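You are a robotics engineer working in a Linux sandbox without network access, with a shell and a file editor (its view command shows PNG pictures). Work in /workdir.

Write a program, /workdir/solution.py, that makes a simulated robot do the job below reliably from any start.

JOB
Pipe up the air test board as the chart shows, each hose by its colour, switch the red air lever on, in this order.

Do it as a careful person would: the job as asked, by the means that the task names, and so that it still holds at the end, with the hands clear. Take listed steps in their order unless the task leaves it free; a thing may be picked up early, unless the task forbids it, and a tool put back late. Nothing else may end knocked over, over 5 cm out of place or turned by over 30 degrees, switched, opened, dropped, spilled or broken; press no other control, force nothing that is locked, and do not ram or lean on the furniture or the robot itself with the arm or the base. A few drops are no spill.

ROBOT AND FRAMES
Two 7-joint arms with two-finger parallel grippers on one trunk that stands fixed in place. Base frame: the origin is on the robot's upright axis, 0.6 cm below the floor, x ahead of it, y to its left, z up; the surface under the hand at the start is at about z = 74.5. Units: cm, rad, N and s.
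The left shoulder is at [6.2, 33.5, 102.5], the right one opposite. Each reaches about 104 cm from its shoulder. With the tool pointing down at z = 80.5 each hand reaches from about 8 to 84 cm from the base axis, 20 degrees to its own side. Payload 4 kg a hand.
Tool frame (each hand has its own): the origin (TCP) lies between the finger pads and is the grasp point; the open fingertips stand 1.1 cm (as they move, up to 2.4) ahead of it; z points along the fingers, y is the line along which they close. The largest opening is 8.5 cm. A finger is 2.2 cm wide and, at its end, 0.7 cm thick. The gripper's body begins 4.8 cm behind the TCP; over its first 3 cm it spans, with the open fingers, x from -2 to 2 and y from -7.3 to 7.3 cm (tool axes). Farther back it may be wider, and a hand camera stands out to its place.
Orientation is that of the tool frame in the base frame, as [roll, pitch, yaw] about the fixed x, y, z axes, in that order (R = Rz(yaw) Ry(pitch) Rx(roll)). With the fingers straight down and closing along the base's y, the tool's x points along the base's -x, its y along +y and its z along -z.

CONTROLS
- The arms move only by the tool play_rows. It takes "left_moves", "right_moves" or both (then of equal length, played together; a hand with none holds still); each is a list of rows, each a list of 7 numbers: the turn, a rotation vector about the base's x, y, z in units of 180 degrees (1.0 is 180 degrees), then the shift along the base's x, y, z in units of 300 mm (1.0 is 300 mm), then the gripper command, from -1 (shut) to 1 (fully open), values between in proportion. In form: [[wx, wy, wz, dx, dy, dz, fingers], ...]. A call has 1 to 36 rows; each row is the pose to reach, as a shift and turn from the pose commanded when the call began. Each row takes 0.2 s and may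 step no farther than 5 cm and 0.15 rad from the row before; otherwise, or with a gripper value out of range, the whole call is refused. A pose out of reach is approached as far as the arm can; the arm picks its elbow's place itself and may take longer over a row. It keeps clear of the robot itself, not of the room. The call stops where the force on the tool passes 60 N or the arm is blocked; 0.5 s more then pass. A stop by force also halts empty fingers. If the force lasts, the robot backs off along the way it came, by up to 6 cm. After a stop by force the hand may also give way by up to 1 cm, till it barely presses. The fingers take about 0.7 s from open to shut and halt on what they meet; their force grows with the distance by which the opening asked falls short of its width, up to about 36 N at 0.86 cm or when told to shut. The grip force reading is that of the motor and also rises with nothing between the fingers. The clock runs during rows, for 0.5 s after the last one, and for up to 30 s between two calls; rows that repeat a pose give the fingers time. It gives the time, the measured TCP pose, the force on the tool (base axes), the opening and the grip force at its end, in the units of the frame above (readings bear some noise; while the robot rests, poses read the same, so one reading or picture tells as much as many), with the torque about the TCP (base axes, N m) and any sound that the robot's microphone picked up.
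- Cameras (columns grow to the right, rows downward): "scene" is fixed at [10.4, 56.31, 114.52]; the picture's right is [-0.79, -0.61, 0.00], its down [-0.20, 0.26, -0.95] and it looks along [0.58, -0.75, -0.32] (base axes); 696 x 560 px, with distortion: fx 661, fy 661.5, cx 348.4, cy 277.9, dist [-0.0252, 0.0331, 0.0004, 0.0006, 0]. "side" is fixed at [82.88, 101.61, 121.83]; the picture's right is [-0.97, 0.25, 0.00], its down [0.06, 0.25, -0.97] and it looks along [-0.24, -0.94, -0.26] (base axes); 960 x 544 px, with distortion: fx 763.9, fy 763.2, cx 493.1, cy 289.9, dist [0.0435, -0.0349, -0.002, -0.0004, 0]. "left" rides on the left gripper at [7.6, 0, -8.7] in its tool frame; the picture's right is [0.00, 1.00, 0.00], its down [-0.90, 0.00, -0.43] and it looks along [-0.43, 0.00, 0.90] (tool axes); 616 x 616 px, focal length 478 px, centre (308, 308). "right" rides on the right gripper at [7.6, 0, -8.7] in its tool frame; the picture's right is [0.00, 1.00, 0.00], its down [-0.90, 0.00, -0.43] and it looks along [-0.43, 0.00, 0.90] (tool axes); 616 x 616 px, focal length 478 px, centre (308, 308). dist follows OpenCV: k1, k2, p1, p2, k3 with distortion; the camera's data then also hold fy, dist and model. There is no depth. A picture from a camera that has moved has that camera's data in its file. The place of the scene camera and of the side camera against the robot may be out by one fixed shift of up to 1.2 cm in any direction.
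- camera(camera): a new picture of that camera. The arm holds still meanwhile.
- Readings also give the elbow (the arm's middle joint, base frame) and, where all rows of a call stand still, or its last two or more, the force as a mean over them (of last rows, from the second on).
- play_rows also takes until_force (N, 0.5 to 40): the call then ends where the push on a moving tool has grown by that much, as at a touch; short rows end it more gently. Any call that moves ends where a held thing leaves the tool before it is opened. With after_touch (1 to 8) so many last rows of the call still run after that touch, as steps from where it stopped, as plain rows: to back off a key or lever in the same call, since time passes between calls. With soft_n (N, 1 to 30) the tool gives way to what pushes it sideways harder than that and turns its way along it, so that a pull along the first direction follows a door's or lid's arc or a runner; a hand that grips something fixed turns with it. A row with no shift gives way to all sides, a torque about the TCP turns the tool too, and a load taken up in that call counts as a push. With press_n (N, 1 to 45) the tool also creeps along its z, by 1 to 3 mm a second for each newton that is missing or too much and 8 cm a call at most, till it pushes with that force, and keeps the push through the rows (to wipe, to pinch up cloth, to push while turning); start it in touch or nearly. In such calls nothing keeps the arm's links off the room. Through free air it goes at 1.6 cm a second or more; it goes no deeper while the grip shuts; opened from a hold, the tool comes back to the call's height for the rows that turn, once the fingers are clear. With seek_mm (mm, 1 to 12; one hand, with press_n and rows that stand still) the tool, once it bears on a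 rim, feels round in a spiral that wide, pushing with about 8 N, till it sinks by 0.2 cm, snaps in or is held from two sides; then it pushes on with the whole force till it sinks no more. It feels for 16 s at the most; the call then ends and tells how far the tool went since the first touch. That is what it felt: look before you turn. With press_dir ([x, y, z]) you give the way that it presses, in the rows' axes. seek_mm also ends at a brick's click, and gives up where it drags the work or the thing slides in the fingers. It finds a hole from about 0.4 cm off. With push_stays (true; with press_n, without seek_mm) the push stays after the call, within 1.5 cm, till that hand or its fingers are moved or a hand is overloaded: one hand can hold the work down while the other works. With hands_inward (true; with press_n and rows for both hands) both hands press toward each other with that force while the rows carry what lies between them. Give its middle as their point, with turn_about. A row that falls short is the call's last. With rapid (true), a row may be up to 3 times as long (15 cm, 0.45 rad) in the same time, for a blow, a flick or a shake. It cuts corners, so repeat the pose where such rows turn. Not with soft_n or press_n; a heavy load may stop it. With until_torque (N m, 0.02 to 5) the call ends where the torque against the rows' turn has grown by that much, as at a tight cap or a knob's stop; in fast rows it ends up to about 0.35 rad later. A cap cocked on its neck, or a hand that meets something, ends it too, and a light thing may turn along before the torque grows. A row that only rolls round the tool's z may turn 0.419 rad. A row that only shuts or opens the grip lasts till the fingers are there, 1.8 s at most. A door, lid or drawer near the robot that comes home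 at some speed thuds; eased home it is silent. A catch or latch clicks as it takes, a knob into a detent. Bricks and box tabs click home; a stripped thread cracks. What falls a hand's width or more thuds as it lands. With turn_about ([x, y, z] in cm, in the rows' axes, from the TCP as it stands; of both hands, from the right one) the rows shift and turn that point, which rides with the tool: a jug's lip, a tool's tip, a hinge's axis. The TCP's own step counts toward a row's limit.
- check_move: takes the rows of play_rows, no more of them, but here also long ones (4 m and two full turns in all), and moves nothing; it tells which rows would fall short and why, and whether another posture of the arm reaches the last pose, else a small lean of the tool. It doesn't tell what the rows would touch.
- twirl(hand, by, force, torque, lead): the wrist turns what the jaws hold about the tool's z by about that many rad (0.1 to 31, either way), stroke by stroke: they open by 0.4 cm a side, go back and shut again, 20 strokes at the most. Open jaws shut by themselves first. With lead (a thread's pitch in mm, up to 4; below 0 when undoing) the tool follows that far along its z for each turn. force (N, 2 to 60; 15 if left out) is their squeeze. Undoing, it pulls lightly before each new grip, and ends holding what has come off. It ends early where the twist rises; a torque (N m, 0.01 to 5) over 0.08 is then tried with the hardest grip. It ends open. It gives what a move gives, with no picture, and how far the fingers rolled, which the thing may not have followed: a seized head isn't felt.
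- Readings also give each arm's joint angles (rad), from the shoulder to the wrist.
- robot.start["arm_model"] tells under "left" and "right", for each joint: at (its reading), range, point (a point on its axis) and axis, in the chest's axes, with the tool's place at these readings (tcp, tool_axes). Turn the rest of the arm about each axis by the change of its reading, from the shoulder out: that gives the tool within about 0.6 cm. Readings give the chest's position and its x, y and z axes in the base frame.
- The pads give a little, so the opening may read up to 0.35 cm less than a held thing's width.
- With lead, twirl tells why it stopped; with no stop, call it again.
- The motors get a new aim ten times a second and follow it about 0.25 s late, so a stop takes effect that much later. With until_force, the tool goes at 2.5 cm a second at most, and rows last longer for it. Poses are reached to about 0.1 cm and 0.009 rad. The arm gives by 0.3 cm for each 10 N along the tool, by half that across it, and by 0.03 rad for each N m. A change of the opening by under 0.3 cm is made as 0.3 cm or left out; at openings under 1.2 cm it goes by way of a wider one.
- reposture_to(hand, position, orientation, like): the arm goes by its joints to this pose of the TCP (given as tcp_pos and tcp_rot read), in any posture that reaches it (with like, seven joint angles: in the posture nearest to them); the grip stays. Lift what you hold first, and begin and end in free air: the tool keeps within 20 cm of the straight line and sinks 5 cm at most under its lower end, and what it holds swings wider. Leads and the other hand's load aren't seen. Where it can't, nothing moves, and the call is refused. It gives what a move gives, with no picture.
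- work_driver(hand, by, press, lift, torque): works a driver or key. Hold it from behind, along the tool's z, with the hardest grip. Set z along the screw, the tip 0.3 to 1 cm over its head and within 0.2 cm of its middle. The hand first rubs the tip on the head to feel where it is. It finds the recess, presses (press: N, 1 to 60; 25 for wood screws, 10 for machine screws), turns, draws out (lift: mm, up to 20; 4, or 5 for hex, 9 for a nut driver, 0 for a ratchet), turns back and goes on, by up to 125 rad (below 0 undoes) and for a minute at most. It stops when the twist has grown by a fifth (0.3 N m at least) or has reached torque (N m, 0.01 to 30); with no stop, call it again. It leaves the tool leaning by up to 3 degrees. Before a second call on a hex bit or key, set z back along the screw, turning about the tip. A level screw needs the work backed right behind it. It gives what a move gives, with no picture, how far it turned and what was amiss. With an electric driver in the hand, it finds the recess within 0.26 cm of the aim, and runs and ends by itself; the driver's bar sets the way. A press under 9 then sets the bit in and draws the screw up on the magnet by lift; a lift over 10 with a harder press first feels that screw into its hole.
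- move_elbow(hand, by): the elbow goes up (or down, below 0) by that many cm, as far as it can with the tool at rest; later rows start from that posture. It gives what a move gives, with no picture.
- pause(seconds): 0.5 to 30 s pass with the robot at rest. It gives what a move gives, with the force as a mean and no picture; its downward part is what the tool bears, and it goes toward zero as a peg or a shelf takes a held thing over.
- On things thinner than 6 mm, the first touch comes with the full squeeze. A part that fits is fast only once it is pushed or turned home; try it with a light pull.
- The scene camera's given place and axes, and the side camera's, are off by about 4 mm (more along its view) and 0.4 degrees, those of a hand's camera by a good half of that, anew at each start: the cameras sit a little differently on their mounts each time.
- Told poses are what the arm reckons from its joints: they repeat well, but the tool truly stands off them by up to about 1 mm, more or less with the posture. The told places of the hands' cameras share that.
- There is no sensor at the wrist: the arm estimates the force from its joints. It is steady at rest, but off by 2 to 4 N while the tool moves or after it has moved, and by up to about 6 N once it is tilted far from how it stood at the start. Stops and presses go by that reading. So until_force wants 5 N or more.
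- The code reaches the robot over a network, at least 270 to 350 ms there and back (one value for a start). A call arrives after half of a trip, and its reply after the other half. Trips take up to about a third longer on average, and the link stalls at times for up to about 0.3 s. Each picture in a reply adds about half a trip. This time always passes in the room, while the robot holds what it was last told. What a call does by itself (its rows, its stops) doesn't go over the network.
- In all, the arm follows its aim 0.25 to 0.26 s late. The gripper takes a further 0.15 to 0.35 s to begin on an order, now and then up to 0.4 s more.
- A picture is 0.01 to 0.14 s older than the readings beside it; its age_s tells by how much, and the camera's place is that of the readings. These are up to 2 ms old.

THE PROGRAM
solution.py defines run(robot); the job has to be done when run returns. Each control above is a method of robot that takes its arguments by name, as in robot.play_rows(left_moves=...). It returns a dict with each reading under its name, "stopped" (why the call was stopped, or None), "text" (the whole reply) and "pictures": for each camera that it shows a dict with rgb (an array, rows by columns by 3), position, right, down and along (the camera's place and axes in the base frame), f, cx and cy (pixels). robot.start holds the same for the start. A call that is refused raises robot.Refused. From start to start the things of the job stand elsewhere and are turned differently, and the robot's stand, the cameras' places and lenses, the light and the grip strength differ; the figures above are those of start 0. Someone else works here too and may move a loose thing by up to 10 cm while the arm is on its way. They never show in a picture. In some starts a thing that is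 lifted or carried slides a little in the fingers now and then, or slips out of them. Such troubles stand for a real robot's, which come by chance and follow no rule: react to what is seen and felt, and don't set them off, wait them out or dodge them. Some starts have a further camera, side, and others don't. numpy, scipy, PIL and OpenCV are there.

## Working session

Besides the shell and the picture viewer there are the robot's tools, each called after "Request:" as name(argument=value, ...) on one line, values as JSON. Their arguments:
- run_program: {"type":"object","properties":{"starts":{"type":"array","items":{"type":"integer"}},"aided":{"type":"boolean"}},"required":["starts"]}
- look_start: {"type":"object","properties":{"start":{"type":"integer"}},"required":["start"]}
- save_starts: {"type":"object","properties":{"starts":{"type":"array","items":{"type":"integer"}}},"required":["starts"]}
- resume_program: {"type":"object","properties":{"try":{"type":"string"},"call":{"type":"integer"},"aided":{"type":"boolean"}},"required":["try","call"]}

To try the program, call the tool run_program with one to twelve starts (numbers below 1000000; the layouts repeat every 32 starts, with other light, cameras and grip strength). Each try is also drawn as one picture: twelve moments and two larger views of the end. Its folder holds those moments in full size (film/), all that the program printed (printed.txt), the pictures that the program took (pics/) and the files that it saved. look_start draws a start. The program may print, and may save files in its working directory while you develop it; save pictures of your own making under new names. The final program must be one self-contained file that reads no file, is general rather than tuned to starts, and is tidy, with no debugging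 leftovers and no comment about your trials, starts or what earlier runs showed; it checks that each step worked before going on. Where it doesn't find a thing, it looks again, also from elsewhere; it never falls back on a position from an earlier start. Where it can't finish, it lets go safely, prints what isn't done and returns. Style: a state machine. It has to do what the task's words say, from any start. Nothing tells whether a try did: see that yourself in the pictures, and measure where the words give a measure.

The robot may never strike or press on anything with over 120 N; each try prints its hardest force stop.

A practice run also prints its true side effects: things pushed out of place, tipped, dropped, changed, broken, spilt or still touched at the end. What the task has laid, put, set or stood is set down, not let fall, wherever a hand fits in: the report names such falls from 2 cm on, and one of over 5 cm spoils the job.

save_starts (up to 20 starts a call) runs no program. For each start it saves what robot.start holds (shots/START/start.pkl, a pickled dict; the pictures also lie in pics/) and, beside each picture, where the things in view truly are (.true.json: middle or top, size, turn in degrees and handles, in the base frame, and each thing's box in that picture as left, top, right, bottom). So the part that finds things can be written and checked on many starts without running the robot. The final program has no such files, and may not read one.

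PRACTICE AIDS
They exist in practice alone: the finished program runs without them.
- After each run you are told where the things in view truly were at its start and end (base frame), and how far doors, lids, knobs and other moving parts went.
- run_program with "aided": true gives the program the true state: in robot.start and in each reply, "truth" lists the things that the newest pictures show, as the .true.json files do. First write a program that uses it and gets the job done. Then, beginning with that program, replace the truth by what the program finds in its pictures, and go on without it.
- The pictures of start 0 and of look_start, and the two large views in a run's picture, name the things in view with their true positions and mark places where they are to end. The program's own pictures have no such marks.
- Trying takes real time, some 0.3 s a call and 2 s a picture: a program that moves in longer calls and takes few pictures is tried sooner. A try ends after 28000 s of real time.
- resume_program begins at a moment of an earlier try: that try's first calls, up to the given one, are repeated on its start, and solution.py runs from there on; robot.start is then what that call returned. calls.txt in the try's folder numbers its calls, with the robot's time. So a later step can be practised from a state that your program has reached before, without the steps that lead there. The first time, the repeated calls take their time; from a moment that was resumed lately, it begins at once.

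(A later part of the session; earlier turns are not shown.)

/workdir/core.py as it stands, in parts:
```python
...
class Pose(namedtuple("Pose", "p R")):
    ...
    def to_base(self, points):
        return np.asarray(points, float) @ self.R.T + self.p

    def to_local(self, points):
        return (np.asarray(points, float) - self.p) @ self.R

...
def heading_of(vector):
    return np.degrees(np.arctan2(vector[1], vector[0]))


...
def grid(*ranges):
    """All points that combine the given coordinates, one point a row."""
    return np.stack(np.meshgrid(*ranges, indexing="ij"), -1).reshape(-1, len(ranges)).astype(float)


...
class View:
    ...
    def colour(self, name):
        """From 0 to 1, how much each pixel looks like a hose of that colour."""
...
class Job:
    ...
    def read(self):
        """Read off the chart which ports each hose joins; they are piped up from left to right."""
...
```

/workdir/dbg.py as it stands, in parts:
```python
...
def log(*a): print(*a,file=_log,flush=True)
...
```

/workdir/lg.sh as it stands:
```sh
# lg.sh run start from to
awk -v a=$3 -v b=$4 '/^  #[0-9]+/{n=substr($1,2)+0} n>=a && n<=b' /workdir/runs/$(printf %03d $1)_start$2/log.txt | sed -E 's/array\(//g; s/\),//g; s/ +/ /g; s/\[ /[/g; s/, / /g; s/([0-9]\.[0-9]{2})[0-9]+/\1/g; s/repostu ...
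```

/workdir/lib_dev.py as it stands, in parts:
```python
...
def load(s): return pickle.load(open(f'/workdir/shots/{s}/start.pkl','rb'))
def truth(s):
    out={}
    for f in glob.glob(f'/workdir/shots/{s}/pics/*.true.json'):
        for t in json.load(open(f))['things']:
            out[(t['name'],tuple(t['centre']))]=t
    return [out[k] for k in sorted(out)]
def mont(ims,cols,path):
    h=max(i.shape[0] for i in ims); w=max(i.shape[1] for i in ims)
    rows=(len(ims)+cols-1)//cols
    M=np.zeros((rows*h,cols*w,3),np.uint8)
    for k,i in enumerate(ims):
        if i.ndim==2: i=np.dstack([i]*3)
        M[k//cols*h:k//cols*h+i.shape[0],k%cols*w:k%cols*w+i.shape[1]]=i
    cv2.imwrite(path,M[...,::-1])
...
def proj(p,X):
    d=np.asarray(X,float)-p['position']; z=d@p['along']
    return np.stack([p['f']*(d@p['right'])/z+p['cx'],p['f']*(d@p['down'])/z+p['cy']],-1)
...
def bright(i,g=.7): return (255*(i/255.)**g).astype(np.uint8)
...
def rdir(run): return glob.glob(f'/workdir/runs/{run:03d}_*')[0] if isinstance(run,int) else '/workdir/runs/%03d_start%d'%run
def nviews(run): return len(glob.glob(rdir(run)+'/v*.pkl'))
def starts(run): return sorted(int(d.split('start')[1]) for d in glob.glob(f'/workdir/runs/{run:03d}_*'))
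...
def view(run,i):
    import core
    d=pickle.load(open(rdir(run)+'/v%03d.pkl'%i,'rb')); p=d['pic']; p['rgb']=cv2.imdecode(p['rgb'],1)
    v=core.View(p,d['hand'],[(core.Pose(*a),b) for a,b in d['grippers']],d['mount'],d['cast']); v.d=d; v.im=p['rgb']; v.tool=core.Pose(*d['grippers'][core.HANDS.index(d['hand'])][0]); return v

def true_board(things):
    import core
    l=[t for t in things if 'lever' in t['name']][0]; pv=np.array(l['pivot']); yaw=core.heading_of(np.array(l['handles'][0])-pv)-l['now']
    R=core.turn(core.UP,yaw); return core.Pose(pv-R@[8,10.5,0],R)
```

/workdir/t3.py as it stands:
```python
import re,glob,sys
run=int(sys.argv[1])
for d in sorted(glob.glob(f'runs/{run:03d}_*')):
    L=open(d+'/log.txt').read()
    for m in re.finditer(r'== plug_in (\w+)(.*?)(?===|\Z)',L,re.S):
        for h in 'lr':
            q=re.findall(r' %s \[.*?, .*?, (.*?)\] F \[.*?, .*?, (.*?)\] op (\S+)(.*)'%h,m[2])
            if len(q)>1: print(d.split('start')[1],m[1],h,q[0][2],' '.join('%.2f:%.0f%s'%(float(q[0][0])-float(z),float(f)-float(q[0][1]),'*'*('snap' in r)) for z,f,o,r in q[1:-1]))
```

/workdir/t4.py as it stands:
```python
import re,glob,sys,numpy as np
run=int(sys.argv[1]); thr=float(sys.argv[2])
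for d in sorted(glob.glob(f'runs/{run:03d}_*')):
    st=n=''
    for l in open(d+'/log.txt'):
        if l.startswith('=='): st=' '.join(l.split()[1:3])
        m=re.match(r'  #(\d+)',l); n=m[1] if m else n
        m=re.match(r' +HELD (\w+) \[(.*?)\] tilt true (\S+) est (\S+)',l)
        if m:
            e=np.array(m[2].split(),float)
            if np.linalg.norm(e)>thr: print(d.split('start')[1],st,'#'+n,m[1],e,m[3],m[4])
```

Request:
run_program(starts=[0,1,2,4,5,6], aided=true)

```text
start 0: the program ran to its end; ended at 1181 s after 518 calls; force stops 0; side effects: ab black hose is still touched; picture: runs/014_start0/film.png
truly, at the start (base frame, cm): yellow hose middle [66.0, 4.0, 75.0]; yellow hose plug middle [57.0, 6.8, 75.2], turned -90.0 degrees; yellow hose plug middle [57.0, 1.2, 75.2], turned -90.0 degrees; blue hose middle [53.2, 11.3, 75.2]; blue hose plug middle [44.6, 14.2, 75.2], turned -96.0 degrees; blue hose plug middle [44.0, 8.7, 75.2], turned -96.0 degrees; green hose middle [61.4, 13.7, 75.0]; green hose plug middle [53.5, 18.6, 75.2], turned -105.0 degrees; green hose plug middle [52.0, 13.2, 75.2], turned -105.0 degrees; red hose middle [70.4, -40.5, 75.0]; red hose plug middle [61.0, -39.8, 75.2], turned -77.0 degrees; red hose plug middle [62.3, -45.3, 75.2], turned -77.0 degrees; black hose middle [61.9, -56.1, 75.0]; black hose plug middle [55.0, -49.7, 75.2], turned -116.0 degrees; black hose plug middle [52.6, -54.7, 75.2], turned -116.0 degrees; red air lever middle [63.8, -8.2, 80.6], turned to 0.0 degrees (shut 0.0, open 90.0)
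truly, at the end (base frame, cm): yellow hose middle [58.1, -15.5, 88.7]; yellow hose plug middle [61.8, -11.8, 80.0], turned -162.0 degrees; yellow hose plug middle [53.4, -18.0, 80.0], turned -123.0 degrees; blue hose middle [62.2, -12.1, 88.1]; blue hose plug middle [69.6, -14.6, 80.0], turned -180.0 degrees; blue hose plug middle [54.0, -9.2, 80.0], turned -171.0 degrees; green hose middle [56.8, -19.6, 88.5]; green hose plug middle [60.8, -25.3, 80.0], turned 125.0 degrees; green hose plug middle [53.7, -13.6, 80.0], turned 134.0 degrees; red hose middle [60.8, -25.1, 88.1]; red hose plug middle [53.0, -22.4, 80.0], turned -14.0 degrees; red hose plug middle [68.6, -28.6, 80.0], turned -4.0 degrees; black hose middle [44.2, 5.1, 100.7]; black hose plug middle [35.8, -1.0, 105.8], turned 121.0 degrees; black hose plug middle [41.1, 2.9, 88.7], turned 61.0 degrees; red air lever middle [63.8, -8.2, 80.6], turned to 0.0 degrees (shut 0.0, open 90.0)
truly, parts that move: red air lever turns from 0 (shut) to 90 (open) degrees: 0 at the start, 0 to 0 on the way, 0 at the end
#388 black hold_out: the free plug does not show
#403 black hold_out: the free plug does not show
#418 black hold_out: the free plug does not show
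#486 black hold_out: the free plug does not show
#501 black hold_out: the free plug does not show
#516 black the free plug does not show STOP
piped 4 air False

start 1: the program ran to its end; ended at 1095 s after 488 calls; force stops 0; side effects: ab black hose b is still touched; picture: runs/014_start1/film.png
truly, at the start (base frame, cm): yellow hose middle [61.9, 8.0, 75.1]; yellow hose plug middle [53.2, 11.5, 75.3], turned -94.0 degrees; yellow hose plug middle [52.7, 5.9, 75.3], turned -94.0 degrees; blue hose middle [52.6, 13.8, 75.1]; blue hose plug middle [45.5, 16.7, 75.3], turned -117.0 degrees; blue hose plug middle [43.0, 11.7, 75.3], turned -116.0 degrees; green hose middle [69.8, 33.9, 75.1]; green hose plug middle [60.5, 32.7, 75.3], turned -65.0 degrees; green hose plug middle [62.9, 27.6, 75.3], turned -66.0 degrees; red hose middle [47.3, -29.0, 76.0]; red hose plug middle [40.6, -23.6, 75.3], turned -73.0 degrees; red hose plug middle [42.3, -28.9, 75.3], turned -72.0 degrees; black hose middle [69.4, -46.5, 75.1]; black hose plug middle [61.2, -42.0, 75.3], turned -102.0 degrees; black hose plug middle [60.0, -47.5, 75.3], turned -102.0 degrees; red air lever middle [61.2, -2.9, 80.7], turned to 0.0 degrees (shut 0.0, open 90.0)
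truly, at the end (base frame, cm): yellow hose middle [55.9, -10.7, 88.8]; yellow hose plug middle [59.4, -6.6, 80.0], turned -158.0 degrees; yellow hose plug middle [51.3, -13.3, 80.0], turned -119.0 degrees; blue hose middle [60.5, -6.8, 87.7]; blue hose plug middle [67.3, -8.9, 80.0], turned -170.0 degrees; blue hose plug middle [51.4, -4.5, 80.0], turned -153.0 degrees; green hose middle [54.9, -14.6, 88.6]; green hose plug middle [59.2, -20.1, 80.0], turned 128.0 degrees; green hose plug middle [51.4, -8.9, 80.0], turned 136.0 degrees; red hose middle [59.7, -21.3, 84.6]; red hose plug middle [51.3, -17.7, 80.0], turned -25.0 degrees; red hose plug middle [67.2, -22.9, 80.1], turned -149.0 degrees; black hose middle [36.3, -7.7, 100.2]; black hose plug middle [40.2, -3.8, 89.2], turned 142.0 degrees; black hose plug middle [35.1, 2.4, 105.8], turned 177.0 degrees; red air lever middle [61.2, -2.9, 80.7], turned to 0.0 degrees (shut 0.0, open 90.0)
truly, parts that move: red air lever turns from 0 (shut) to 90 (open) degrees: 0 at the start, 0 to 0 on the way, 0 at the end
#312 red take: the right hand has lost its hold
#335 red take: the right hand has lost its hold
#422 black hold_out: a pose is out of the left hand's reach
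#435 black hold_out: the free plug does not show
#450 black hold_out: the free plug does not show
#486 black the free plug does not show STOP
piped 4 air False

start 2: the program ran to its end; ended at 1179 s after 506 calls; force stops 0; side effects: ab black hose a is still touched; picture: runs/014_start2/film.png
truly, at the start (base frame, cm): yellow hose middle [60.7, 10.9, 75.0]; yellow hose plug middle [51.8, 12.2, 74.1], turned -86.0 degrees; yellow hose plug middle [52.4, 6.6, 73.9], turned -85.0 degrees; blue hose middle [74.6, 33.7, 73.7]; blue hose plug middle [65.2, 31.8, 73.9], turned -58.0 degrees; blue hose plug middle [69.2, 25.6, 73.9], turned -51.0 degrees; green hose middle [71.2, 36.6, 73.8]; green hose plug middle [63.4, 42.0, 73.9], turned -107.0 degrees; green hose plug middle [61.8, 36.6, 73.9], turned -108.0 degrees; red hose middle [62.6, -21.2, 74.3]; red hose plug middle [53.9, -17.9, 73.9], turned -61.0 degrees; red hose plug middle [56.6, -22.8, 73.9], turned -61.0 degrees; black hose middle [61.8, -27.5, 73.6]; black hose plug middle [53.0, -30.8, 73.9], turned -52.0 degrees; black hose plug middle [56.4, -35.2, 73.9], turned -52.0 degrees; red air lever middle [71.0, 7.3, 79.3], turned to 0.0 degrees (shut 0.0, open 90.0)
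truly, at the end (base frame, cm): yellow hose middle [66.6, 0.9, 86.8]; yellow hose plug middle [69.8, 3.3, 78.6], turned -146.0 degrees; yellow hose plug middle [63.1, -4.7, 78.6], turned -176.0 degrees; blue hose middle [69.9, 3.2, 86.8]; blue hose plug middle [78.1, 2.4, 78.6], turned -176.0 degrees; blue hose plug middle [61.6, 3.9, 78.6], turned -157.0 degrees; green hose middle [67.0, -5.5, 87.1]; green hose plug middle [62.4, -0.4, 78.6], turned -87.0 degrees; green hose plug middle [72.2, -10.1, 78.6], turned -72.0 degrees; red hose middle [73.1, -11.6, 85.2]; red hose plug middle [63.9, -9.1, 78.6], turned -2.0 degrees; red hose plug middle [80.5, -11.3, 78.6], turned 3.0 degrees; black hose middle [39.0, -5.7, 103.8]; black hose plug middle [43.6, 3.4, 104.5], turned -112.0 degrees; black hose plug middle [39.7, -3.1, 92.3], turned -101.0 degrees; red air lever middle [71.0, 7.3, 79.3], turned to 0.0 degrees (shut 0.0, open 90.0)
truly, parts that move: red air lever turns from 0 (shut) to 90 (open) degrees: 0 at the start, 0 to 0 on the way, 0 at the end
#46 yellow let_go: the right hand has lost its hold
#58 yellow hold_out: a pose is out of the right hand's reach
#300 green line_up: a move was stopped (stopped in row 14 (left hand): the held thing left the tool; the commanded pose is now the measured one)
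#306 green hold_out: a pose is out of the right hand's reach
#489 black hold_out: the free plug does not show
#504 black the free plug does not show STOP
piped 4 air False

start 4: the program ran to its end; ended at 1188 s after 517 calls; force stops 0; side effects: ab black hose b is still touched; picture: runs/014_start4/film.png
truly, at the start (base frame, cm): yellow hose middle [54.9, -17.9, 74.7]; yellow hose plug middle [48.6, -14.5, 74.1], turned -126.0 degrees; yellow hose plug middle [45.3, -19.1, 74.1], turned -125.0 degrees; blue hose middle [84.7, 0.1, 73.9]; blue hose plug middle [75.2, -0.3, 74.1], turned -71.0 degrees; blue hose plug middle [77.4, -5.5, 74.1], turned -71.0 degrees; green hose middle [82.3, 8.6, 73.9]; green hose plug middle [73.3, 11.0, 74.1], turned -88.0 degrees; green hose plug middle [73.3, 5.4, 74.1], turned -87.0 degrees; red hose middle [59.9, -54.7, 73.9]; red hose plug middle [52.4, -49.0, 74.1], turned -110.0 degrees; red hose plug middle [50.5, -54.3, 74.1], turned -110.0 degrees; black hose middle [67.3, -62.5, 73.9]; black hose plug middle [58.5, -59.3, 74.1], turned -94.0 degrees; black hose plug middle [58.1, -64.8, 74.1], turned -94.0 degrees; red air lever middle [69.5, -22.4, 79.5], turned to 0.0 degrees (shut 0.0, open 90.0)
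truly, at the end (base frame, cm): yellow hose middle [60.4, -29.3, 86.9]; yellow hose plug middle [57.8, -30.7, 79.0], turned 42.0 degrees; yellow hose plug middle [67.0, -25.6, 78.8], turned 20.0 degrees; blue hose middle [67.5, -25.3, 86.9]; blue hose plug middle [59.6, -22.1, 78.8], turned -50.0 degrees; blue hose plug middle [74.3, -29.5, 78.8], turned -22.0 degrees; green hose middle [61.0, -32.6, 87.3]; green hose plug middle [64.2, -38.9, 78.8], turned 90.0 degrees; green hose plug middle [58.7, -26.4, 78.8], turned 115.0 degrees; red hose middle [64.4, -38.8, 87.0]; red hose plug middle [56.9, -35.0, 78.8], turned -7.0 degrees; red hose plug middle [71.6, -43.2, 78.8], turned -8.0 degrees; black hose middle [35.2, -4.5, 98.7]; black hose plug middle [40.8, -4.8, 87.7], turned 92.0 degrees; black hose plug middle [41.8, 3.1, 104.8], turned 128.0 degrees; red air lever middle [69.5, -22.4, 79.5], turned to 0.0 degrees (shut 0.0, open 90.0)
truly, parts that move: red air lever turns from 0 (shut) to 90 (open) degrees: 0 at the start, 0 to 0 on the way, 0 at the end
#420 black hold_out: the free plug does not show
#435 black hold_out: the free plug does not show
#450 black hold_out: the free plug does not show
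#485 black hold_out: the free plug does not show
#500 black hold_out: the free plug does not show
#515 black the free plug does not show STOP
piped 4 air False

start 5: the program ran to its end; ended at 898 s after 409 calls; force stops 0; side effects: ab black hose a is still touched; picture: runs/014_start5/film.png
truly, at the start (base frame, cm): yellow hose middle [78.6, 13.5, 77.1]; yellow hose plug middle [70.4, 15.9, 74.8], turned -91.0 degrees; yellow hose plug middle [70.3, 10.3, 74.8], turned -91.0 degrees; blue hose middle [65.2, 18.1, 74.6]; blue hose plug middle [57.6, 21.1, 74.8], turned -110.0 degrees; blue hose plug middle [55.6, 15.9, 74.8], turned -110.0 degrees; green hose middle [54.3, 28.1, 74.6]; green hose plug middle [49.0, 35.8, 74.8], turned -129.0 degrees; green hose plug middle [45.5, 31.5, 74.8], turned -129.0 degrees; red hose middle [51.0, -24.8, 74.6]; red hose plug middle [45.2, -16.8, 74.8], turned -109.0 degrees; red hose plug middle [43.5, -22.1, 74.8], turned -108.0 degrees; black hose middle [56.8, -46.1, 74.6]; black hose plug middle [50.1, -39.5, 74.8], turned -118.0 degrees; black hose plug middle [47.5, -44.5, 74.8], turned -118.0 degrees; red air lever middle [67.6, 1.9, 80.2], turned to 0.0 degrees (shut 0.0, open 90.0)
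truly, at the end (base frame, cm): yellow hose middle [61.4, -1.8, 86.2]; yellow hose plug middle [65.4, -1.7, 79.6], turned -154.0 degrees; yellow hose plug middle [56.9, -7.7, 79.6], turned -129.0 degrees; blue hose middle [65.7, -1.0, 87.5]; blue hose plug middle [73.2, -4.7, 79.6], turned 154.0 degrees; blue hose plug middle [57.7, 1.1, 79.6], turned -124.0 degrees; green hose middle [60.2, -9.4, 88.1]; green hose plug middle [64.1, -15.2, 79.6], turned 126.0 degrees; green hose plug middle [57.3, -3.3, 79.6], turned 176.0 degrees; red hose middle [64.6, -16.5, 87.1]; red hose plug middle [56.4, -12.1, 79.6], turned -7.0 degrees; red hose plug middle [71.8, -18.6, 79.6], turned -46.0 degrees; black hose middle [40.8, -6.3, 104.6]; black hose plug middle [41.0, 3.9, 105.5], turned -79.0 degrees; black hose plug middle [40.4, -3.6, 93.1], turned -74.0 degrees; red air lever middle [67.6, 1.9, 80.2], turned to 0.0 degrees (shut 0.0, open 90.0)
truly, parts that move: red air lever turns from 0 (shut) to 90 (open) degrees: 0 at the start, 0 to 0 on the way, 0 at the end
#135 blue hold_out: a pose is out of the right hand's reach
#139 blue hold_out: a pose is out of the right hand's reach
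#223 green hold_out: a pose is out of the right hand's reach
#227 green hold_out: a pose is out of the right hand's reach
#314 red hold_out: a pose is out of the left hand's reach
#407 black the free plug does not show STOP
piped 4 air False

start 6: the program ran to its end; ended at 236 s after 103 calls; force stops 0; side effects: ab yellow hose b is still touched; picture: runs/014_start6/film.png
truly, at the start (base frame, cm): yellow hose middle [53.4, 7.5, 75.2]; yellow hose plug middle [44.8, 9.8, 75.2], turned -94.0 degrees; yellow hose plug middle [44.3, 4.2, 75.2], turned -95.0 degrees; blue hose middle [60.4, 13.7, 75.0]; blue hose plug middle [51.1, 15.0, 75.2], turned -81.0 degrees; blue hose plug middle [52.0, 9.5, 75.2], turned -81.0 degrees; green hose middle [61.0, 35.1, 75.0]; green hose plug middle [51.6, 34.4, 75.2], turned -69.0 degrees; green hose plug middle [53.6, 29.2, 75.2], turned -69.0 degrees; red hose middle [59.7, -35.9, 75.0]; red hose plug middle [50.7, -33.1, 75.2], turned -90.0 degrees; red hose plug middle [50.7, -38.7, 75.2], turned -90.0 degrees; black hose middle [52.3, -42.8, 75.0]; black hose plug middle [42.7, -44.1, 75.2], turned -58.0 degrees; black hose plug middle [45.7, -48.8, 75.2], turned -58.0 degrees; red air lever middle [63.0, -3.5, 80.6], turned to 0.0 degrees (shut 0.0, open 90.0)
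truly, at the end (base frame, cm): yellow hose middle [43.9, -19.1, 104.6]; yellow hose plug middle [41.9, -19.8, 93.3], turned -151.0 degrees; yellow hose plug middle [34.9, -21.1, 103.1], turned -156.0 degrees; blue hose middle [60.4, 13.7, 75.0]; blue hose plug middle [51.1, 15.0, 75.2], turned -81.0 degrees; blue hose plug middle [52.0, 9.5, 75.2], turned -81.0 degrees; green hose middle [61.0, 35.1, 75.0]; green hose plug middle [51.6, 34.4, 75.2], turned -69.0 degrees; green hose plug middle [53.6, 29.2, 75.2], turned -69.0 degrees; red hose middle [59.7, -35.9, 75.0]; red hose plug middle [50.7, -33.1, 75.2], turned -90.0 degrees; red hose plug middle [50.7, -38.7, 75.2], turned -90.0 degrees; black hose middle [52.3, -42.8, 75.0]; black hose plug middle [42.7, -44.1, 75.2], turned -58.0 degrees; black hose plug middle [45.7, -48.8, 75.2], turned -58.0 degrees; red air lever middle [63.0, -3.5, 80.6], turned to 0.0 degrees (shut 0.0, open 90.0)
truly, parts that move: red air lever turns from 0 (shut) to 90 (open) degrees: 0 at the start, 0 to 0 on the way, 0 at the end
#73 yellow line_up: the right hand has lost its hold
#85 yellow hold_out: a pose is out of the left hand's reach
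#89 yellow hold_out: a pose is out of the left hand's reach
#93 yellow hold_out: a pose is out of the left hand's reach
#97 yellow lay_down: a pose is out of the left hand's reach
#101 yellow a pose is out of the left hand's reach STOP
piped 0 air False
```

```bash
cd /workdir
sh lg.sh 14 6 70 93 170 | grep -v -E "fit_|find_"; sh lg.sh 14 5 127 146 170| grep -v -E "fit_|find_| l \["; sh lg.sh 14 0 378 388 120 | grep -E "view|fit_"
```

```text
 #70 play t176 l [37.14 -11.08 93.06] F [0.2 -1.0 0.8] op 3.56 q [0.29 0.99 -0.14 2.21 1.17 -1.43 0.33] 
 #71 play t179 l [39.74 -16.28 96.79] F [0.8 -1.1 0.7] op 3.56 q [0.36 0.9 -0.19 2.07 1.1 -1.32 0.13] 
 #72 play t181 l [39.74 -16.25 96.79] F [0.7 -1.1 0.8] op 1.48 q [0.36 0.91 -0.19 2.08 1.1 -1.32 0.13] 
== line_up yellow (next call 73)
 #73 play t185 l [35.16 -20.01 96.31] F [2.3 -0.2 -0.3] op 1.48 q [1.26 0.67 -0.33 1.75 -1.64 -1.11 0.88] 
 #73 play t185 r [43.94 -16.74 96.3] F [-0.3 0.6 0.4] op 0.52 q [-0.35 0.53 -0.13 2. -0.99 1.19 2.48] 
 HELD right [-3.35 0.58 2.83] tilt true 12 est 0
 HELD left [0.04 -0.1 0.01] tilt true 1 est 0
!! SETBACK the right hand has lost its hold
== regain yellow (next call 75)
 #76 play t191 l [35.16 -20.02 104.7] F [0.6 -0.3 -1.7] op 1.48 q [1.24 0.54 -0.37 1.66 -1.77 -1.15 1.11] 
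 #76 play t191 r [44.0 -16.74 104.66] F [-1.1 -0.8 0.3] op 0.52 q [-0.36 0.38 -0.14 1.9 -0.94 1.34 2.25] 
== let_go yellow (next call 77)
 #77 play t193 r [43.97 -16.72 104.65] F [-1.2 -0.9 -0.2] op 5.04 q [-0.36 0.38 -0.14 1.9 -0.94 1.34 2.25] 
 #78 play t194 r [46.57 -20.31 107.87] F [-0.4 1.7 -0.8] op 5.04 q [-0.4 0.4 -0.11 1.73 -0.9 1.47 2.17] 
 #79 play t197 r [46.58 -40.34 107.89] F [-0.4 1.5 -0.1] op 5.04 q [-0.69 0.6 0.01 1.38 -0.74 1.85 2.31] 
 #80 repo t202 r [43.96 -42.01 106.69] F [-0.4 1.1 0.5] op 5.04 q [-0.32 0.05 0.06 1.78 -0.2 1.12 0.79] 
== hold_out yellow (next call 81)
 #81 play t204 l [35.16 -19.96 104.74] F [1.7 0.1 -0.9] op 1.48 q [0.84 0.33 -0.46 1.88 -1.79 -0.43 1.28] 
 #82 play t205 l [35.23 -20.0 104.7] F [1.8 -1.0 -0.1] op 1.48 q [0.66 0.32 -0.5 1.93 -1.83 -0.14 1.4 ] 
 #83 play t206 l [35.12 -19.98 104.7] F [-0.1 0.4 -0.6] op 1.48 q [0.69 0.31 -0.32 1.97 -1.81 0.15 1.44] 
 #84 play t208 l [35.18 -20.0 104.72] F [1.2 -1.2 0.3] op 1.48 q [0.55 0.35 -0.36 1.98 -1.77 0.36 1.48] 
 #85 REFUSED  {'hand': 'left' 'position': [35.34 -3.69 107.65] 'like': [0.89 0.38 -0.00 1.28 0.00 1.47 -0.87] 'orientation': [3.14 0.0 -0.02]}
!! SETBACK a pose is out of the left hand's reach
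== regain yellow (next call 87)
 #88 play t214 l [35.17 -20.0 104.71] F [1.2 -1.2 0.3] op 1.48 q [0.55 0.35 -0.36 1.98 -1.77 0.35 1.48] 
 #88 play t214 r [43.98 -42.01 106.69] F [0.0 1.7 -0.4] op 5.04 q [-0.32 0.05 0.06 1.78 -0.2 1.12 0.79] 
== hold_out yellow (next call 89)
 #89 REFUSED  {'hand': 'left' 'position': [35.07 -1.54 107.65] 'like': [0.85 0.33 -0.01 1.34 0.00 1.45 -0.41] 'orientation': [3.14 0.0 -0.45]}
!! SETBACK a pose is out of the left hand's reach
== regain yellow (next call 91)
 #92 play t221 l [35.17 -20.0 104.71] F [1.2 -1.2 0.2] op 1.48 q [0.55 0.35 -0.36 1.98 -1.77 0.35 1.48] 
 #92 play t221 r [43.98 -42.01 106.69] F [0.0 1.6 -0.5] op 5.04 q [-0.32 0.05 0.06 1.78 -0.2 1.12 0.79] 
== hold_out yellow (next call 93)
 #93 REFUSED  {'hand': 'left' 'position': [35.72 0.51 107.65] 'like': [0.80 0.31 -0.02 1.38 0.00 1.44 0.06] 'orientation': [3.14 0.0 -0.89]}
!! SETBACK a pose is out of the left hand's reach
== regain yellow (next call 95)
== hold_out blue (next call 131)
 #131 play t312 r [45.73 1.17 99.57] F [1.2 -0.9 -1.1] op 1.48 q [0.42 0.26 -0.06 2.03 2.07 -0.45 -1.3 ] 
 #132 play t313 r [45.78 1.19 99.54] F [0.7 -2.1 -2.4] op 1.48 q [0.55 0.21 -0.09 2.13 2.03 -0.12 -1.36] 
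 #133 play t314 r [45.71 1.12 99.51] F [1.8 -0.7 -1.2] op 1.48 q [0.58 0.21 -0.21 2.18 1.96 0.15 -1.39] 
 #134 play t315 r [45.82 1.23 99.47] F [2.7 0.5 -2.6] op 1.48 q [0.68 0.25 -0.26 2.21 1.94 0.42 -1.47] 
 #135 REFUSED  {'hand': 'right' 'position': [36.33 -19.79 107.19] 'like': [0.39 0.05 -0.01 1.71 0.00 1.36 -0.77] 'orientation': [3.14 0.0 -0.37]}
!! SETBACK a pose is out of the right hand's reach
== regain blue (next call 137)
 #138 play t322 r [45.75 1.18 104.2] F [0.7 -1.2 -2.1] op 1.48 q [0.69 0.15 -0.23 2.13 1.5 0.36 -1. ] 
== hold_out blue (next call 139)
 #139 REFUSED  {'hand': 'right' 'position': [37.53 -21.60 107.19] 'like': [0.33 0.06 -0.01 1.70 0.00 1.36 -0.27] 'orientation': [3.14 0.0 0.06]}
!! SETBACK a pose is out of the right hand's reach
== regain blue (next call 141)
 #142 play t328 r [45.76 1.19 104.22] F [0.8 -1.1 -2.1] op 1.48 q [0.69 0.15 -0.23 2.13 1.5 0.36 -1. ] 
== hold_out blue (next call 143)
 #143 repo t334 r [39.42 -22.76 107.2] F [1.2 2.8 -0.1] op 1.48 q [0.22 0.1 -0.07 1.67 0. 1.37 0.2 ] 
 #146 view 27 left
 #382 view 64 right
 #385 view 65 right
 #388 view 66 right
 fit_plug 3 [38.93 8.86 92.68] [-0.08 0.88 0.47] 0.22 err [-0.77 12.46 -1.02]
 fit_plug 1 [38.94 8.89 92.7 ] [-0.07 0.88 0.47] 0.22 err [-0.76 12.49 -1. ]
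 fit_plug 1 [38.77 8.72 92.68] [-0.11 0.88 0.46] 0.29 err [-0.93 12.32 -1.02]
 fit_plug 1 [38.92 8.98 92.71] [-0.08 0.88 0.47] 0.47 err [-0.78 12.58 -0.99]
 fit_plug 3 [45.31 -4.66 97.01] [-0.8 -0.6 0.01] 0.21 err [5.61 -1.06 3.31]
 fit_plug 1 [45.56 -4.65 97.05] [-0.79 -0.61 0.02] 0.28 err [5.86 -1.05 3.35]
 fit_plug 1 [45.33 -4.61 97.02] [-0.81 -0.59 -0. ] 0.35 err [5.63 -1.01 3.32]
 fit_plug 1 [45.29 -5.02 96.98] [-0.82 -0.56 0.1 ] 0.28 err [5.59 -1.42 3.28]
 fit_plug 3 [50.63 5.57 95.73] [0.16 -0.99 -0.04] 0.0 err [10.93 9.17 2.03]
 fit_plug 1 [50.58 5.5 95.72] [0.16 -0.99 -0.06] 0.52 err [10.88 9.1 2.02]
 fit_plug 1 [50.8 5.72 95.78] [0.17 -0.99 -0.01] 0.38 err [10.3 1.92 -10.22]
 fit_plug 1 [50.63 5.57 95.73] [0.16 -0.99 -0.04] 0.0 err [10.93 9.17 2.03]
 fit_plug 3 [47.54 5.7 92.76] [-0.69 -0.67 0.26] 0.29 err [7.84 9.3 -0.94]
 fit_plug 1 [47.59 5.33 92.76] [-0.69 -0.68 0.24] 0.4 err [7.89 8.93 -0.94]
 fit_plug 1 [47.44 5.64 92.74] [-0.67 -0.69 0.28] 0.37 err [7.74 9.24 -0.96]
 fit_plug 1 [46.94 5.75 92.76] [-0.71 -0.65 0.28] 0.4 err [7.24 9.35 -0.94]
 fit_plug 3 [47.64 2.73 96.35] [0.99 0.09 -0.04] 0.17 err [7.94 6.33 2.65]
 fit_plug 1 [47.55 2.72 96.34] [0.99 0.11 -0.03] 0.44 err [7.85 6.32 2.64]
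 fit_plug 1 [47.43 2.83 96.34] [1. 0.08 -0.05] 0.41 err [7.73 6.43 2.64]
 fit_plug 1 [47.7 2.87 96.37] [1. 0.08 -0.05] 0.19 err [8. 6.47 2.67]
```

```bash
cd /workdir && cat > hv.py <<'E'
from lib_dev import *
import re
def state_views(run,state,colour=None):
    for s in starts(run):
        L=open(rdir((run,s))+'/log.txt').read()
        for m in re.finditer(r'== %s (\w*)(.*?)(?===|\Z)'%state,L,re.S):
            ids=[int(x) for x in re.findall(r'view (\d+)',m[2])]
            if ids and colour in (None,m[1]): yield s,m[1],ids
E
cat > t1.py <<'E'
from hv import *
from core import *
ims=[];ms=[];seen=set()
for s,c,ids in state_views(14,'hold_out','black'):
    v=view((14,s),ids[1])
    if (s,v.hand) in seen or (s in(2,4) and v.hand=='left'): continue
    seen.add((s,v.hand))
    ims.append(cv2.resize(bright(v.im)[:440,88:528],(300,300),interpolation=cv2.INTER_AREA)); ms.append(cv2.resize((v.colour('black')*255).astype(np.uint8)[:440,88:528],(300,300),interpolation=cv2.INTER_AREA)); print(s,v.hand,ids)
mont(ims[:6]+ms[:6],6,'v/a.png')
E
python3 t1.py
```

```text
0 left [59, 60, 61]
0 right [64, 65, 66]
1 left [69, 70, 71]
1 right [74, 75, 76]
2 right [86, 87, 88]
4 right [66, 67, 68]
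5 left [59, 60, 61]
5 right [64, 65, 66]
```

View /workdir/v/a.png

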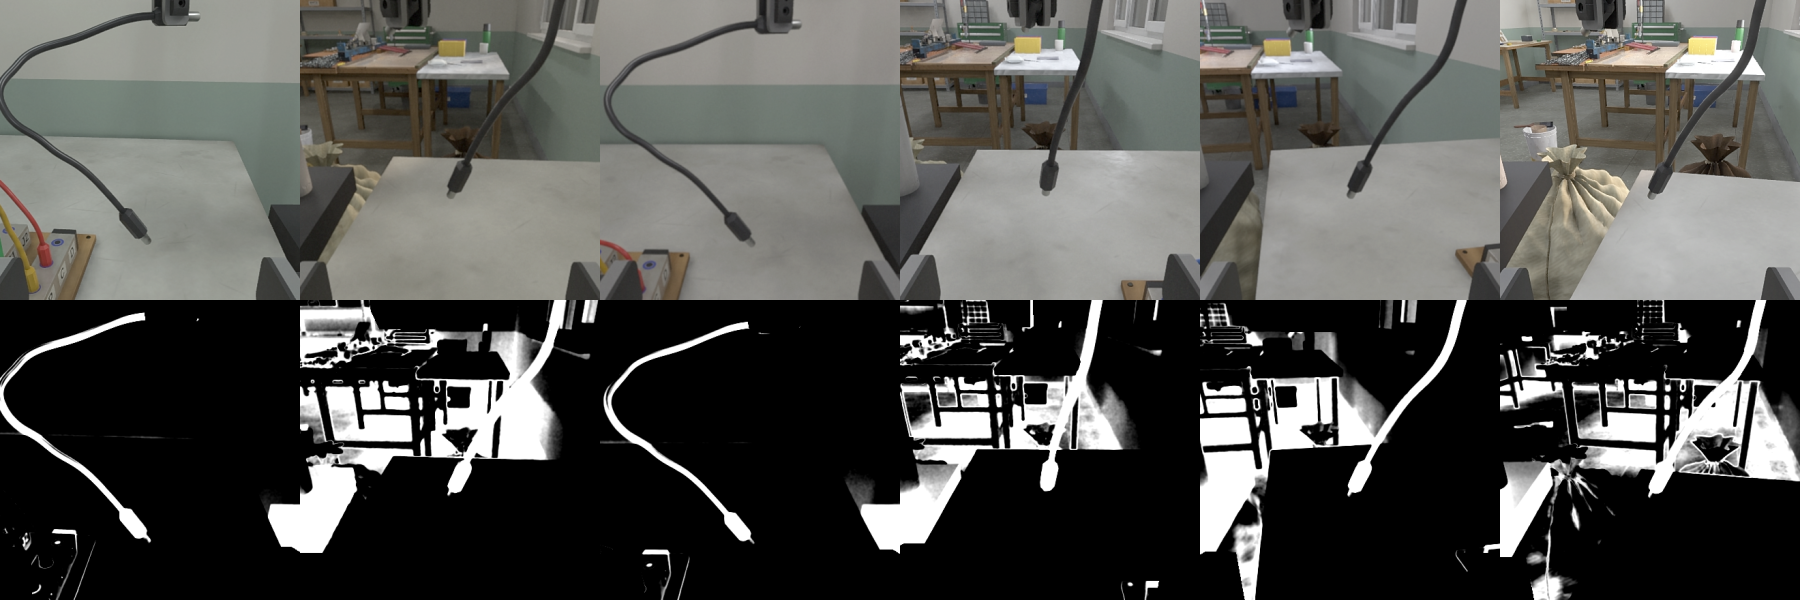

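```bash
cd /workdir && sh lg.sh 14 1 306 312 150 | grep -v -E "fit_plug 1"; sh lg.sh 14 2 43 46 150; python3 t3.py 14 | awk '{n=split($NF,a,":"); printf "%s%s%s:%s%s ", $1,substr($2,1,3),$3,a[1],"/" a[2]} END{print ""}'; python3 t4.py 14 0.4; cat > t1.py <<'E'
from hv import *
from core import *
last=None
for i in range(nviews((14,4))):
    d=pickle.load(open(rdir((14,4))+'/v%03d.pkl'%i,'rb'))
    t=[(t['centre'],t.get('tilt')) for t in d['truth'] if t['name']=='yellow hose plug' and abs(t['centre'][0]-57.8)<.5]
    if t and t!=last: print(d['call'],t); last=t
ims=[]
for s in (0,2,4,7,13,22):
    st=load(s); B=true_board(truth(s)); p=st['pictures'].get('side',st['pictures']['scene'])
    X=B.to_base(grid(np.arange(40,-45,-.5),np.arange(75,-75,-.5),(-4.6,))).reshape(170,300,3)
    uv=proj({k:np.array(p[k]) for k in ('position','along','right','down','f','cx','cy')},X).astype(np.float32); im=bright(cv2.remap(p['rgb'],uv[...,0],uv[...,1],1))
    for y in (-2,-18):
        q=B.to_local([min(41,B.p[0]-13),y,0]); cv2.circle(im,(int((75-q[1])*2),int((40-q[0])*2)),3,(255,0,255),-1)
    ims.append(im); print(s,B.p,round(heading_of(B.R[:,0])))
mont(ims,3,'v/a.png')
E
python3 t1.py
```

```text
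 #306 play t693 r [35.12 -9.01 96.53] F [0.9 -1.1 -2.4] op 8.52 q [-0.08 0.44 -0.02 2.22 2. -1.17 -0.75] 
 #307 view 55 right
 #308 play t695 r [42.11 -9.05 95.05] F [-0.7 -1.1 -3.8] op 8.52 q [-0.05 0.57 0.01 2.01 2.02 -1.21 -0.82] 
 #309 view 56 right
 fit_plug 2 [38.39 -1.98 94.28] [-0.19 0.03 -0.98] 0.91 err [0.09 -0.08 -0.02]
 fit_plug 2 [38.39 -1.98 94.29] [-0.19 0.03 -0.98] 0.91 err [0.09 -0.08 -0.01]
 fit_plug 2 [42.11 -0.12 92.02] [0.27 -0.37 -0.89] 0.36 err [3.81 1.78 -2.28]
 fit_plug 2 [41.45 -4.39 90.76] [-0.27 0.32 -0.91] 0.1 err [3.15 -2.49 -3.54]
 find_free_plug in tool [2.5 2.7 13.3] [-0.16 0.11 0.98] bend 0 err [0.09 -0.08 -0.02] exp err [0. -0.1 -0.1]
 #310 play t698 r [42.07 -9.06 95.08] F [-0.8 -1.2 -4.1] op 3.6 q [-0.05 0.57 0.01 2.01 2.02 -1.21 -0.82] 
 #311 play t701 r [38.66 -3.06 95.86] F [0.2 -3.5 -2.5] op 3.6 q [0.05 0.52 -0.06 2.12 1.89 -1.09 -0.81] 
 #312 play t702 r [38.75 -3.05 95.9] F [-0.4 -3.0 -2.2] op 0.0 q [0.05 0.52 -0.06 2.11 1.88 -1.09 -0.81] 
!! SETBACK the right hand has lost its hold
== regain red (next call 314)
 HELD right [4.58 4.17 3.85] tilt true 49 est 11
 #43 play t116 r [43.46 -8.83 85.69] F [-2.4 -0.7 1.5] op 3.6 q [-0.26 1.23 -0.1 1.96 1.79 -1.48 -0.33] 
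 #44 play t119 r [41.3 -4.02 89.65] F [-1.5 -1.0 0.7] op 3.6 q [-0.18 1.13 -0.16 2.1 1.67 -1.42 -0.27] 
 #45 play t121 r [41.3 -4.05 89.65] F [-1.6 -0.9 0.7] op 1.4 q [-0.18 1.13 -0.16 2.1 1.67 -1.42 -0.27] 
== let_go yellow (next call 46)
 #46 play t123 l [28.84 5.0 103.29] F [1.1 -0.5 1.4] op 1.4 q [0.71 0.16 -0.2 1.73 0.03 1.25 -0.17] 
 #46 play t123 r [41.05 -3.03 98.92] F [-1.8 -1.0 0.5] op 0.53 q [0.06 0.41 -0.07 2.09 1.88 -1.02 -0.76] 
 HELD right [-2.46 0.14 2.94] tilt true 16 est 0
!! SETBACK the right hand has lost its hold
== regain yellow (next call 48)
0yell:2.01/22* 0yelr:1.89/24* 0blul:1.91/25* 0blur:1.81/21* 0grel:2.01/17* 0grer:1.86/17* 0redl:2.10/21* 0redr:1.87/20* 1yell:1.87/20* 1yelr:1.93/22* 1blul:2.07/20* 1blur:1.91/23* 1grel:1.96/14* 1grer:1.91/24* 1redl:1.77/24* 1redr:1.91/18* 2yell:1.97/23* 2yelr:1.92/17* 2blul:1.88/22* 2blur:1.91/19* 2grel:1.85/22* 2grer:2.01/22* 2redl:1.94/21* 2redr:1.89/21* 4yell:1.71/26* 4yelr:2.02/23* 4blul:1.97/23* 4blur:1.86/18* 4grel:2.16/21* 4grer:1.94/26* 4redl:2.06/20* 4redr:1.88/25* 5yell:1.92/25* 5yelr:1.98/18* 5blul:1.83/20* 5blur:1.99/21* 5grel:1.92/24* 5grer:1.86/16* 5redl:1.86/20* 5redr:1.78/20* 
0 pick black #477 left [7.16 0.25 0.  ] 89 90
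0 hold_out black #492 left [7.14 0.4  0.02] 89 90
1 pick yellow #28 left [-0.1   0.01  0.6 ] 90 119
1 regain red #312 right [4.58 4.17 3.85] 49 11
1 regain red #335 right [1.96 5.73 0.07] 45 15
2 let_go yellow #46 right [-2.46  0.14  2.94] 16 0
2 let_go yellow #53 right [-2.35  0.15  3.06] 18 0
2 hold_out yellow #54 right [-2.47  0.12  2.94] 14 20
2 pick green #255 left [-7.38 -0.32  0.26] 79 90
2 let_go green #273 left [-7.39  0.56  0.39] 79 90
2 line_up green #300 left [-1.11  2.69  5.19] 14 0
2 regain green #300 left [-0.27  1.81  6.69] 13 0
4 hold_out black #513 left [ 0.37  0.02 -0.18] 93 96
5 pick blue #107 left [ 0.04  0.02 -0.44] 111 87
6 line_up yellow #73 right [-3.35  0.58  2.83] 12 0
113 [([57.8, -30.7, 79.0], 1)]
374 [([57.8, -30.7, 79.0], 2)]
0 [ 53.53 -18.14  79.2 ] -3
2 [63.09 -4.7  77.8 ] 10
4 [ 57.84 -30.78  78.  ] -11
7 [53.23 -6.24 78.8 ] -3
13 [ 56.16 -11.6   78.3 ] -5
22 [ 61.94 -10.84  79.4 ] 7
```

View /workdir/v/a.png

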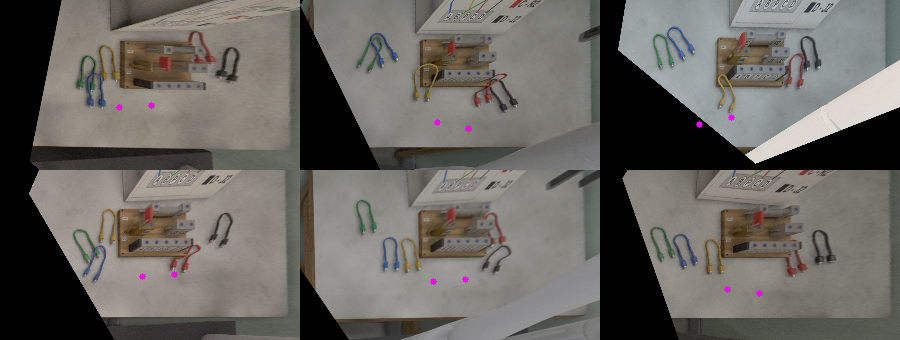

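```bash
cd /workdir; python3 - <<'E'
from hv import *
ims=[]
for f in ('snap313','snap336'):
    ims.append(cv2.resize(bright(cv2.imread(rdir((14,1))+'/'+f+'.jpg')[...,::-1])[0:280,330:610],(400,400),interpolation=cv2.INTER_CUBIC))
for i in (53,55): ims.append(cv2.resize(bright(view((14,1),i).im),(400,400),interpolation=cv2.INTER_AREA))
mont(ims,4,'v/a.png')
E
```

```text
(no output)
```

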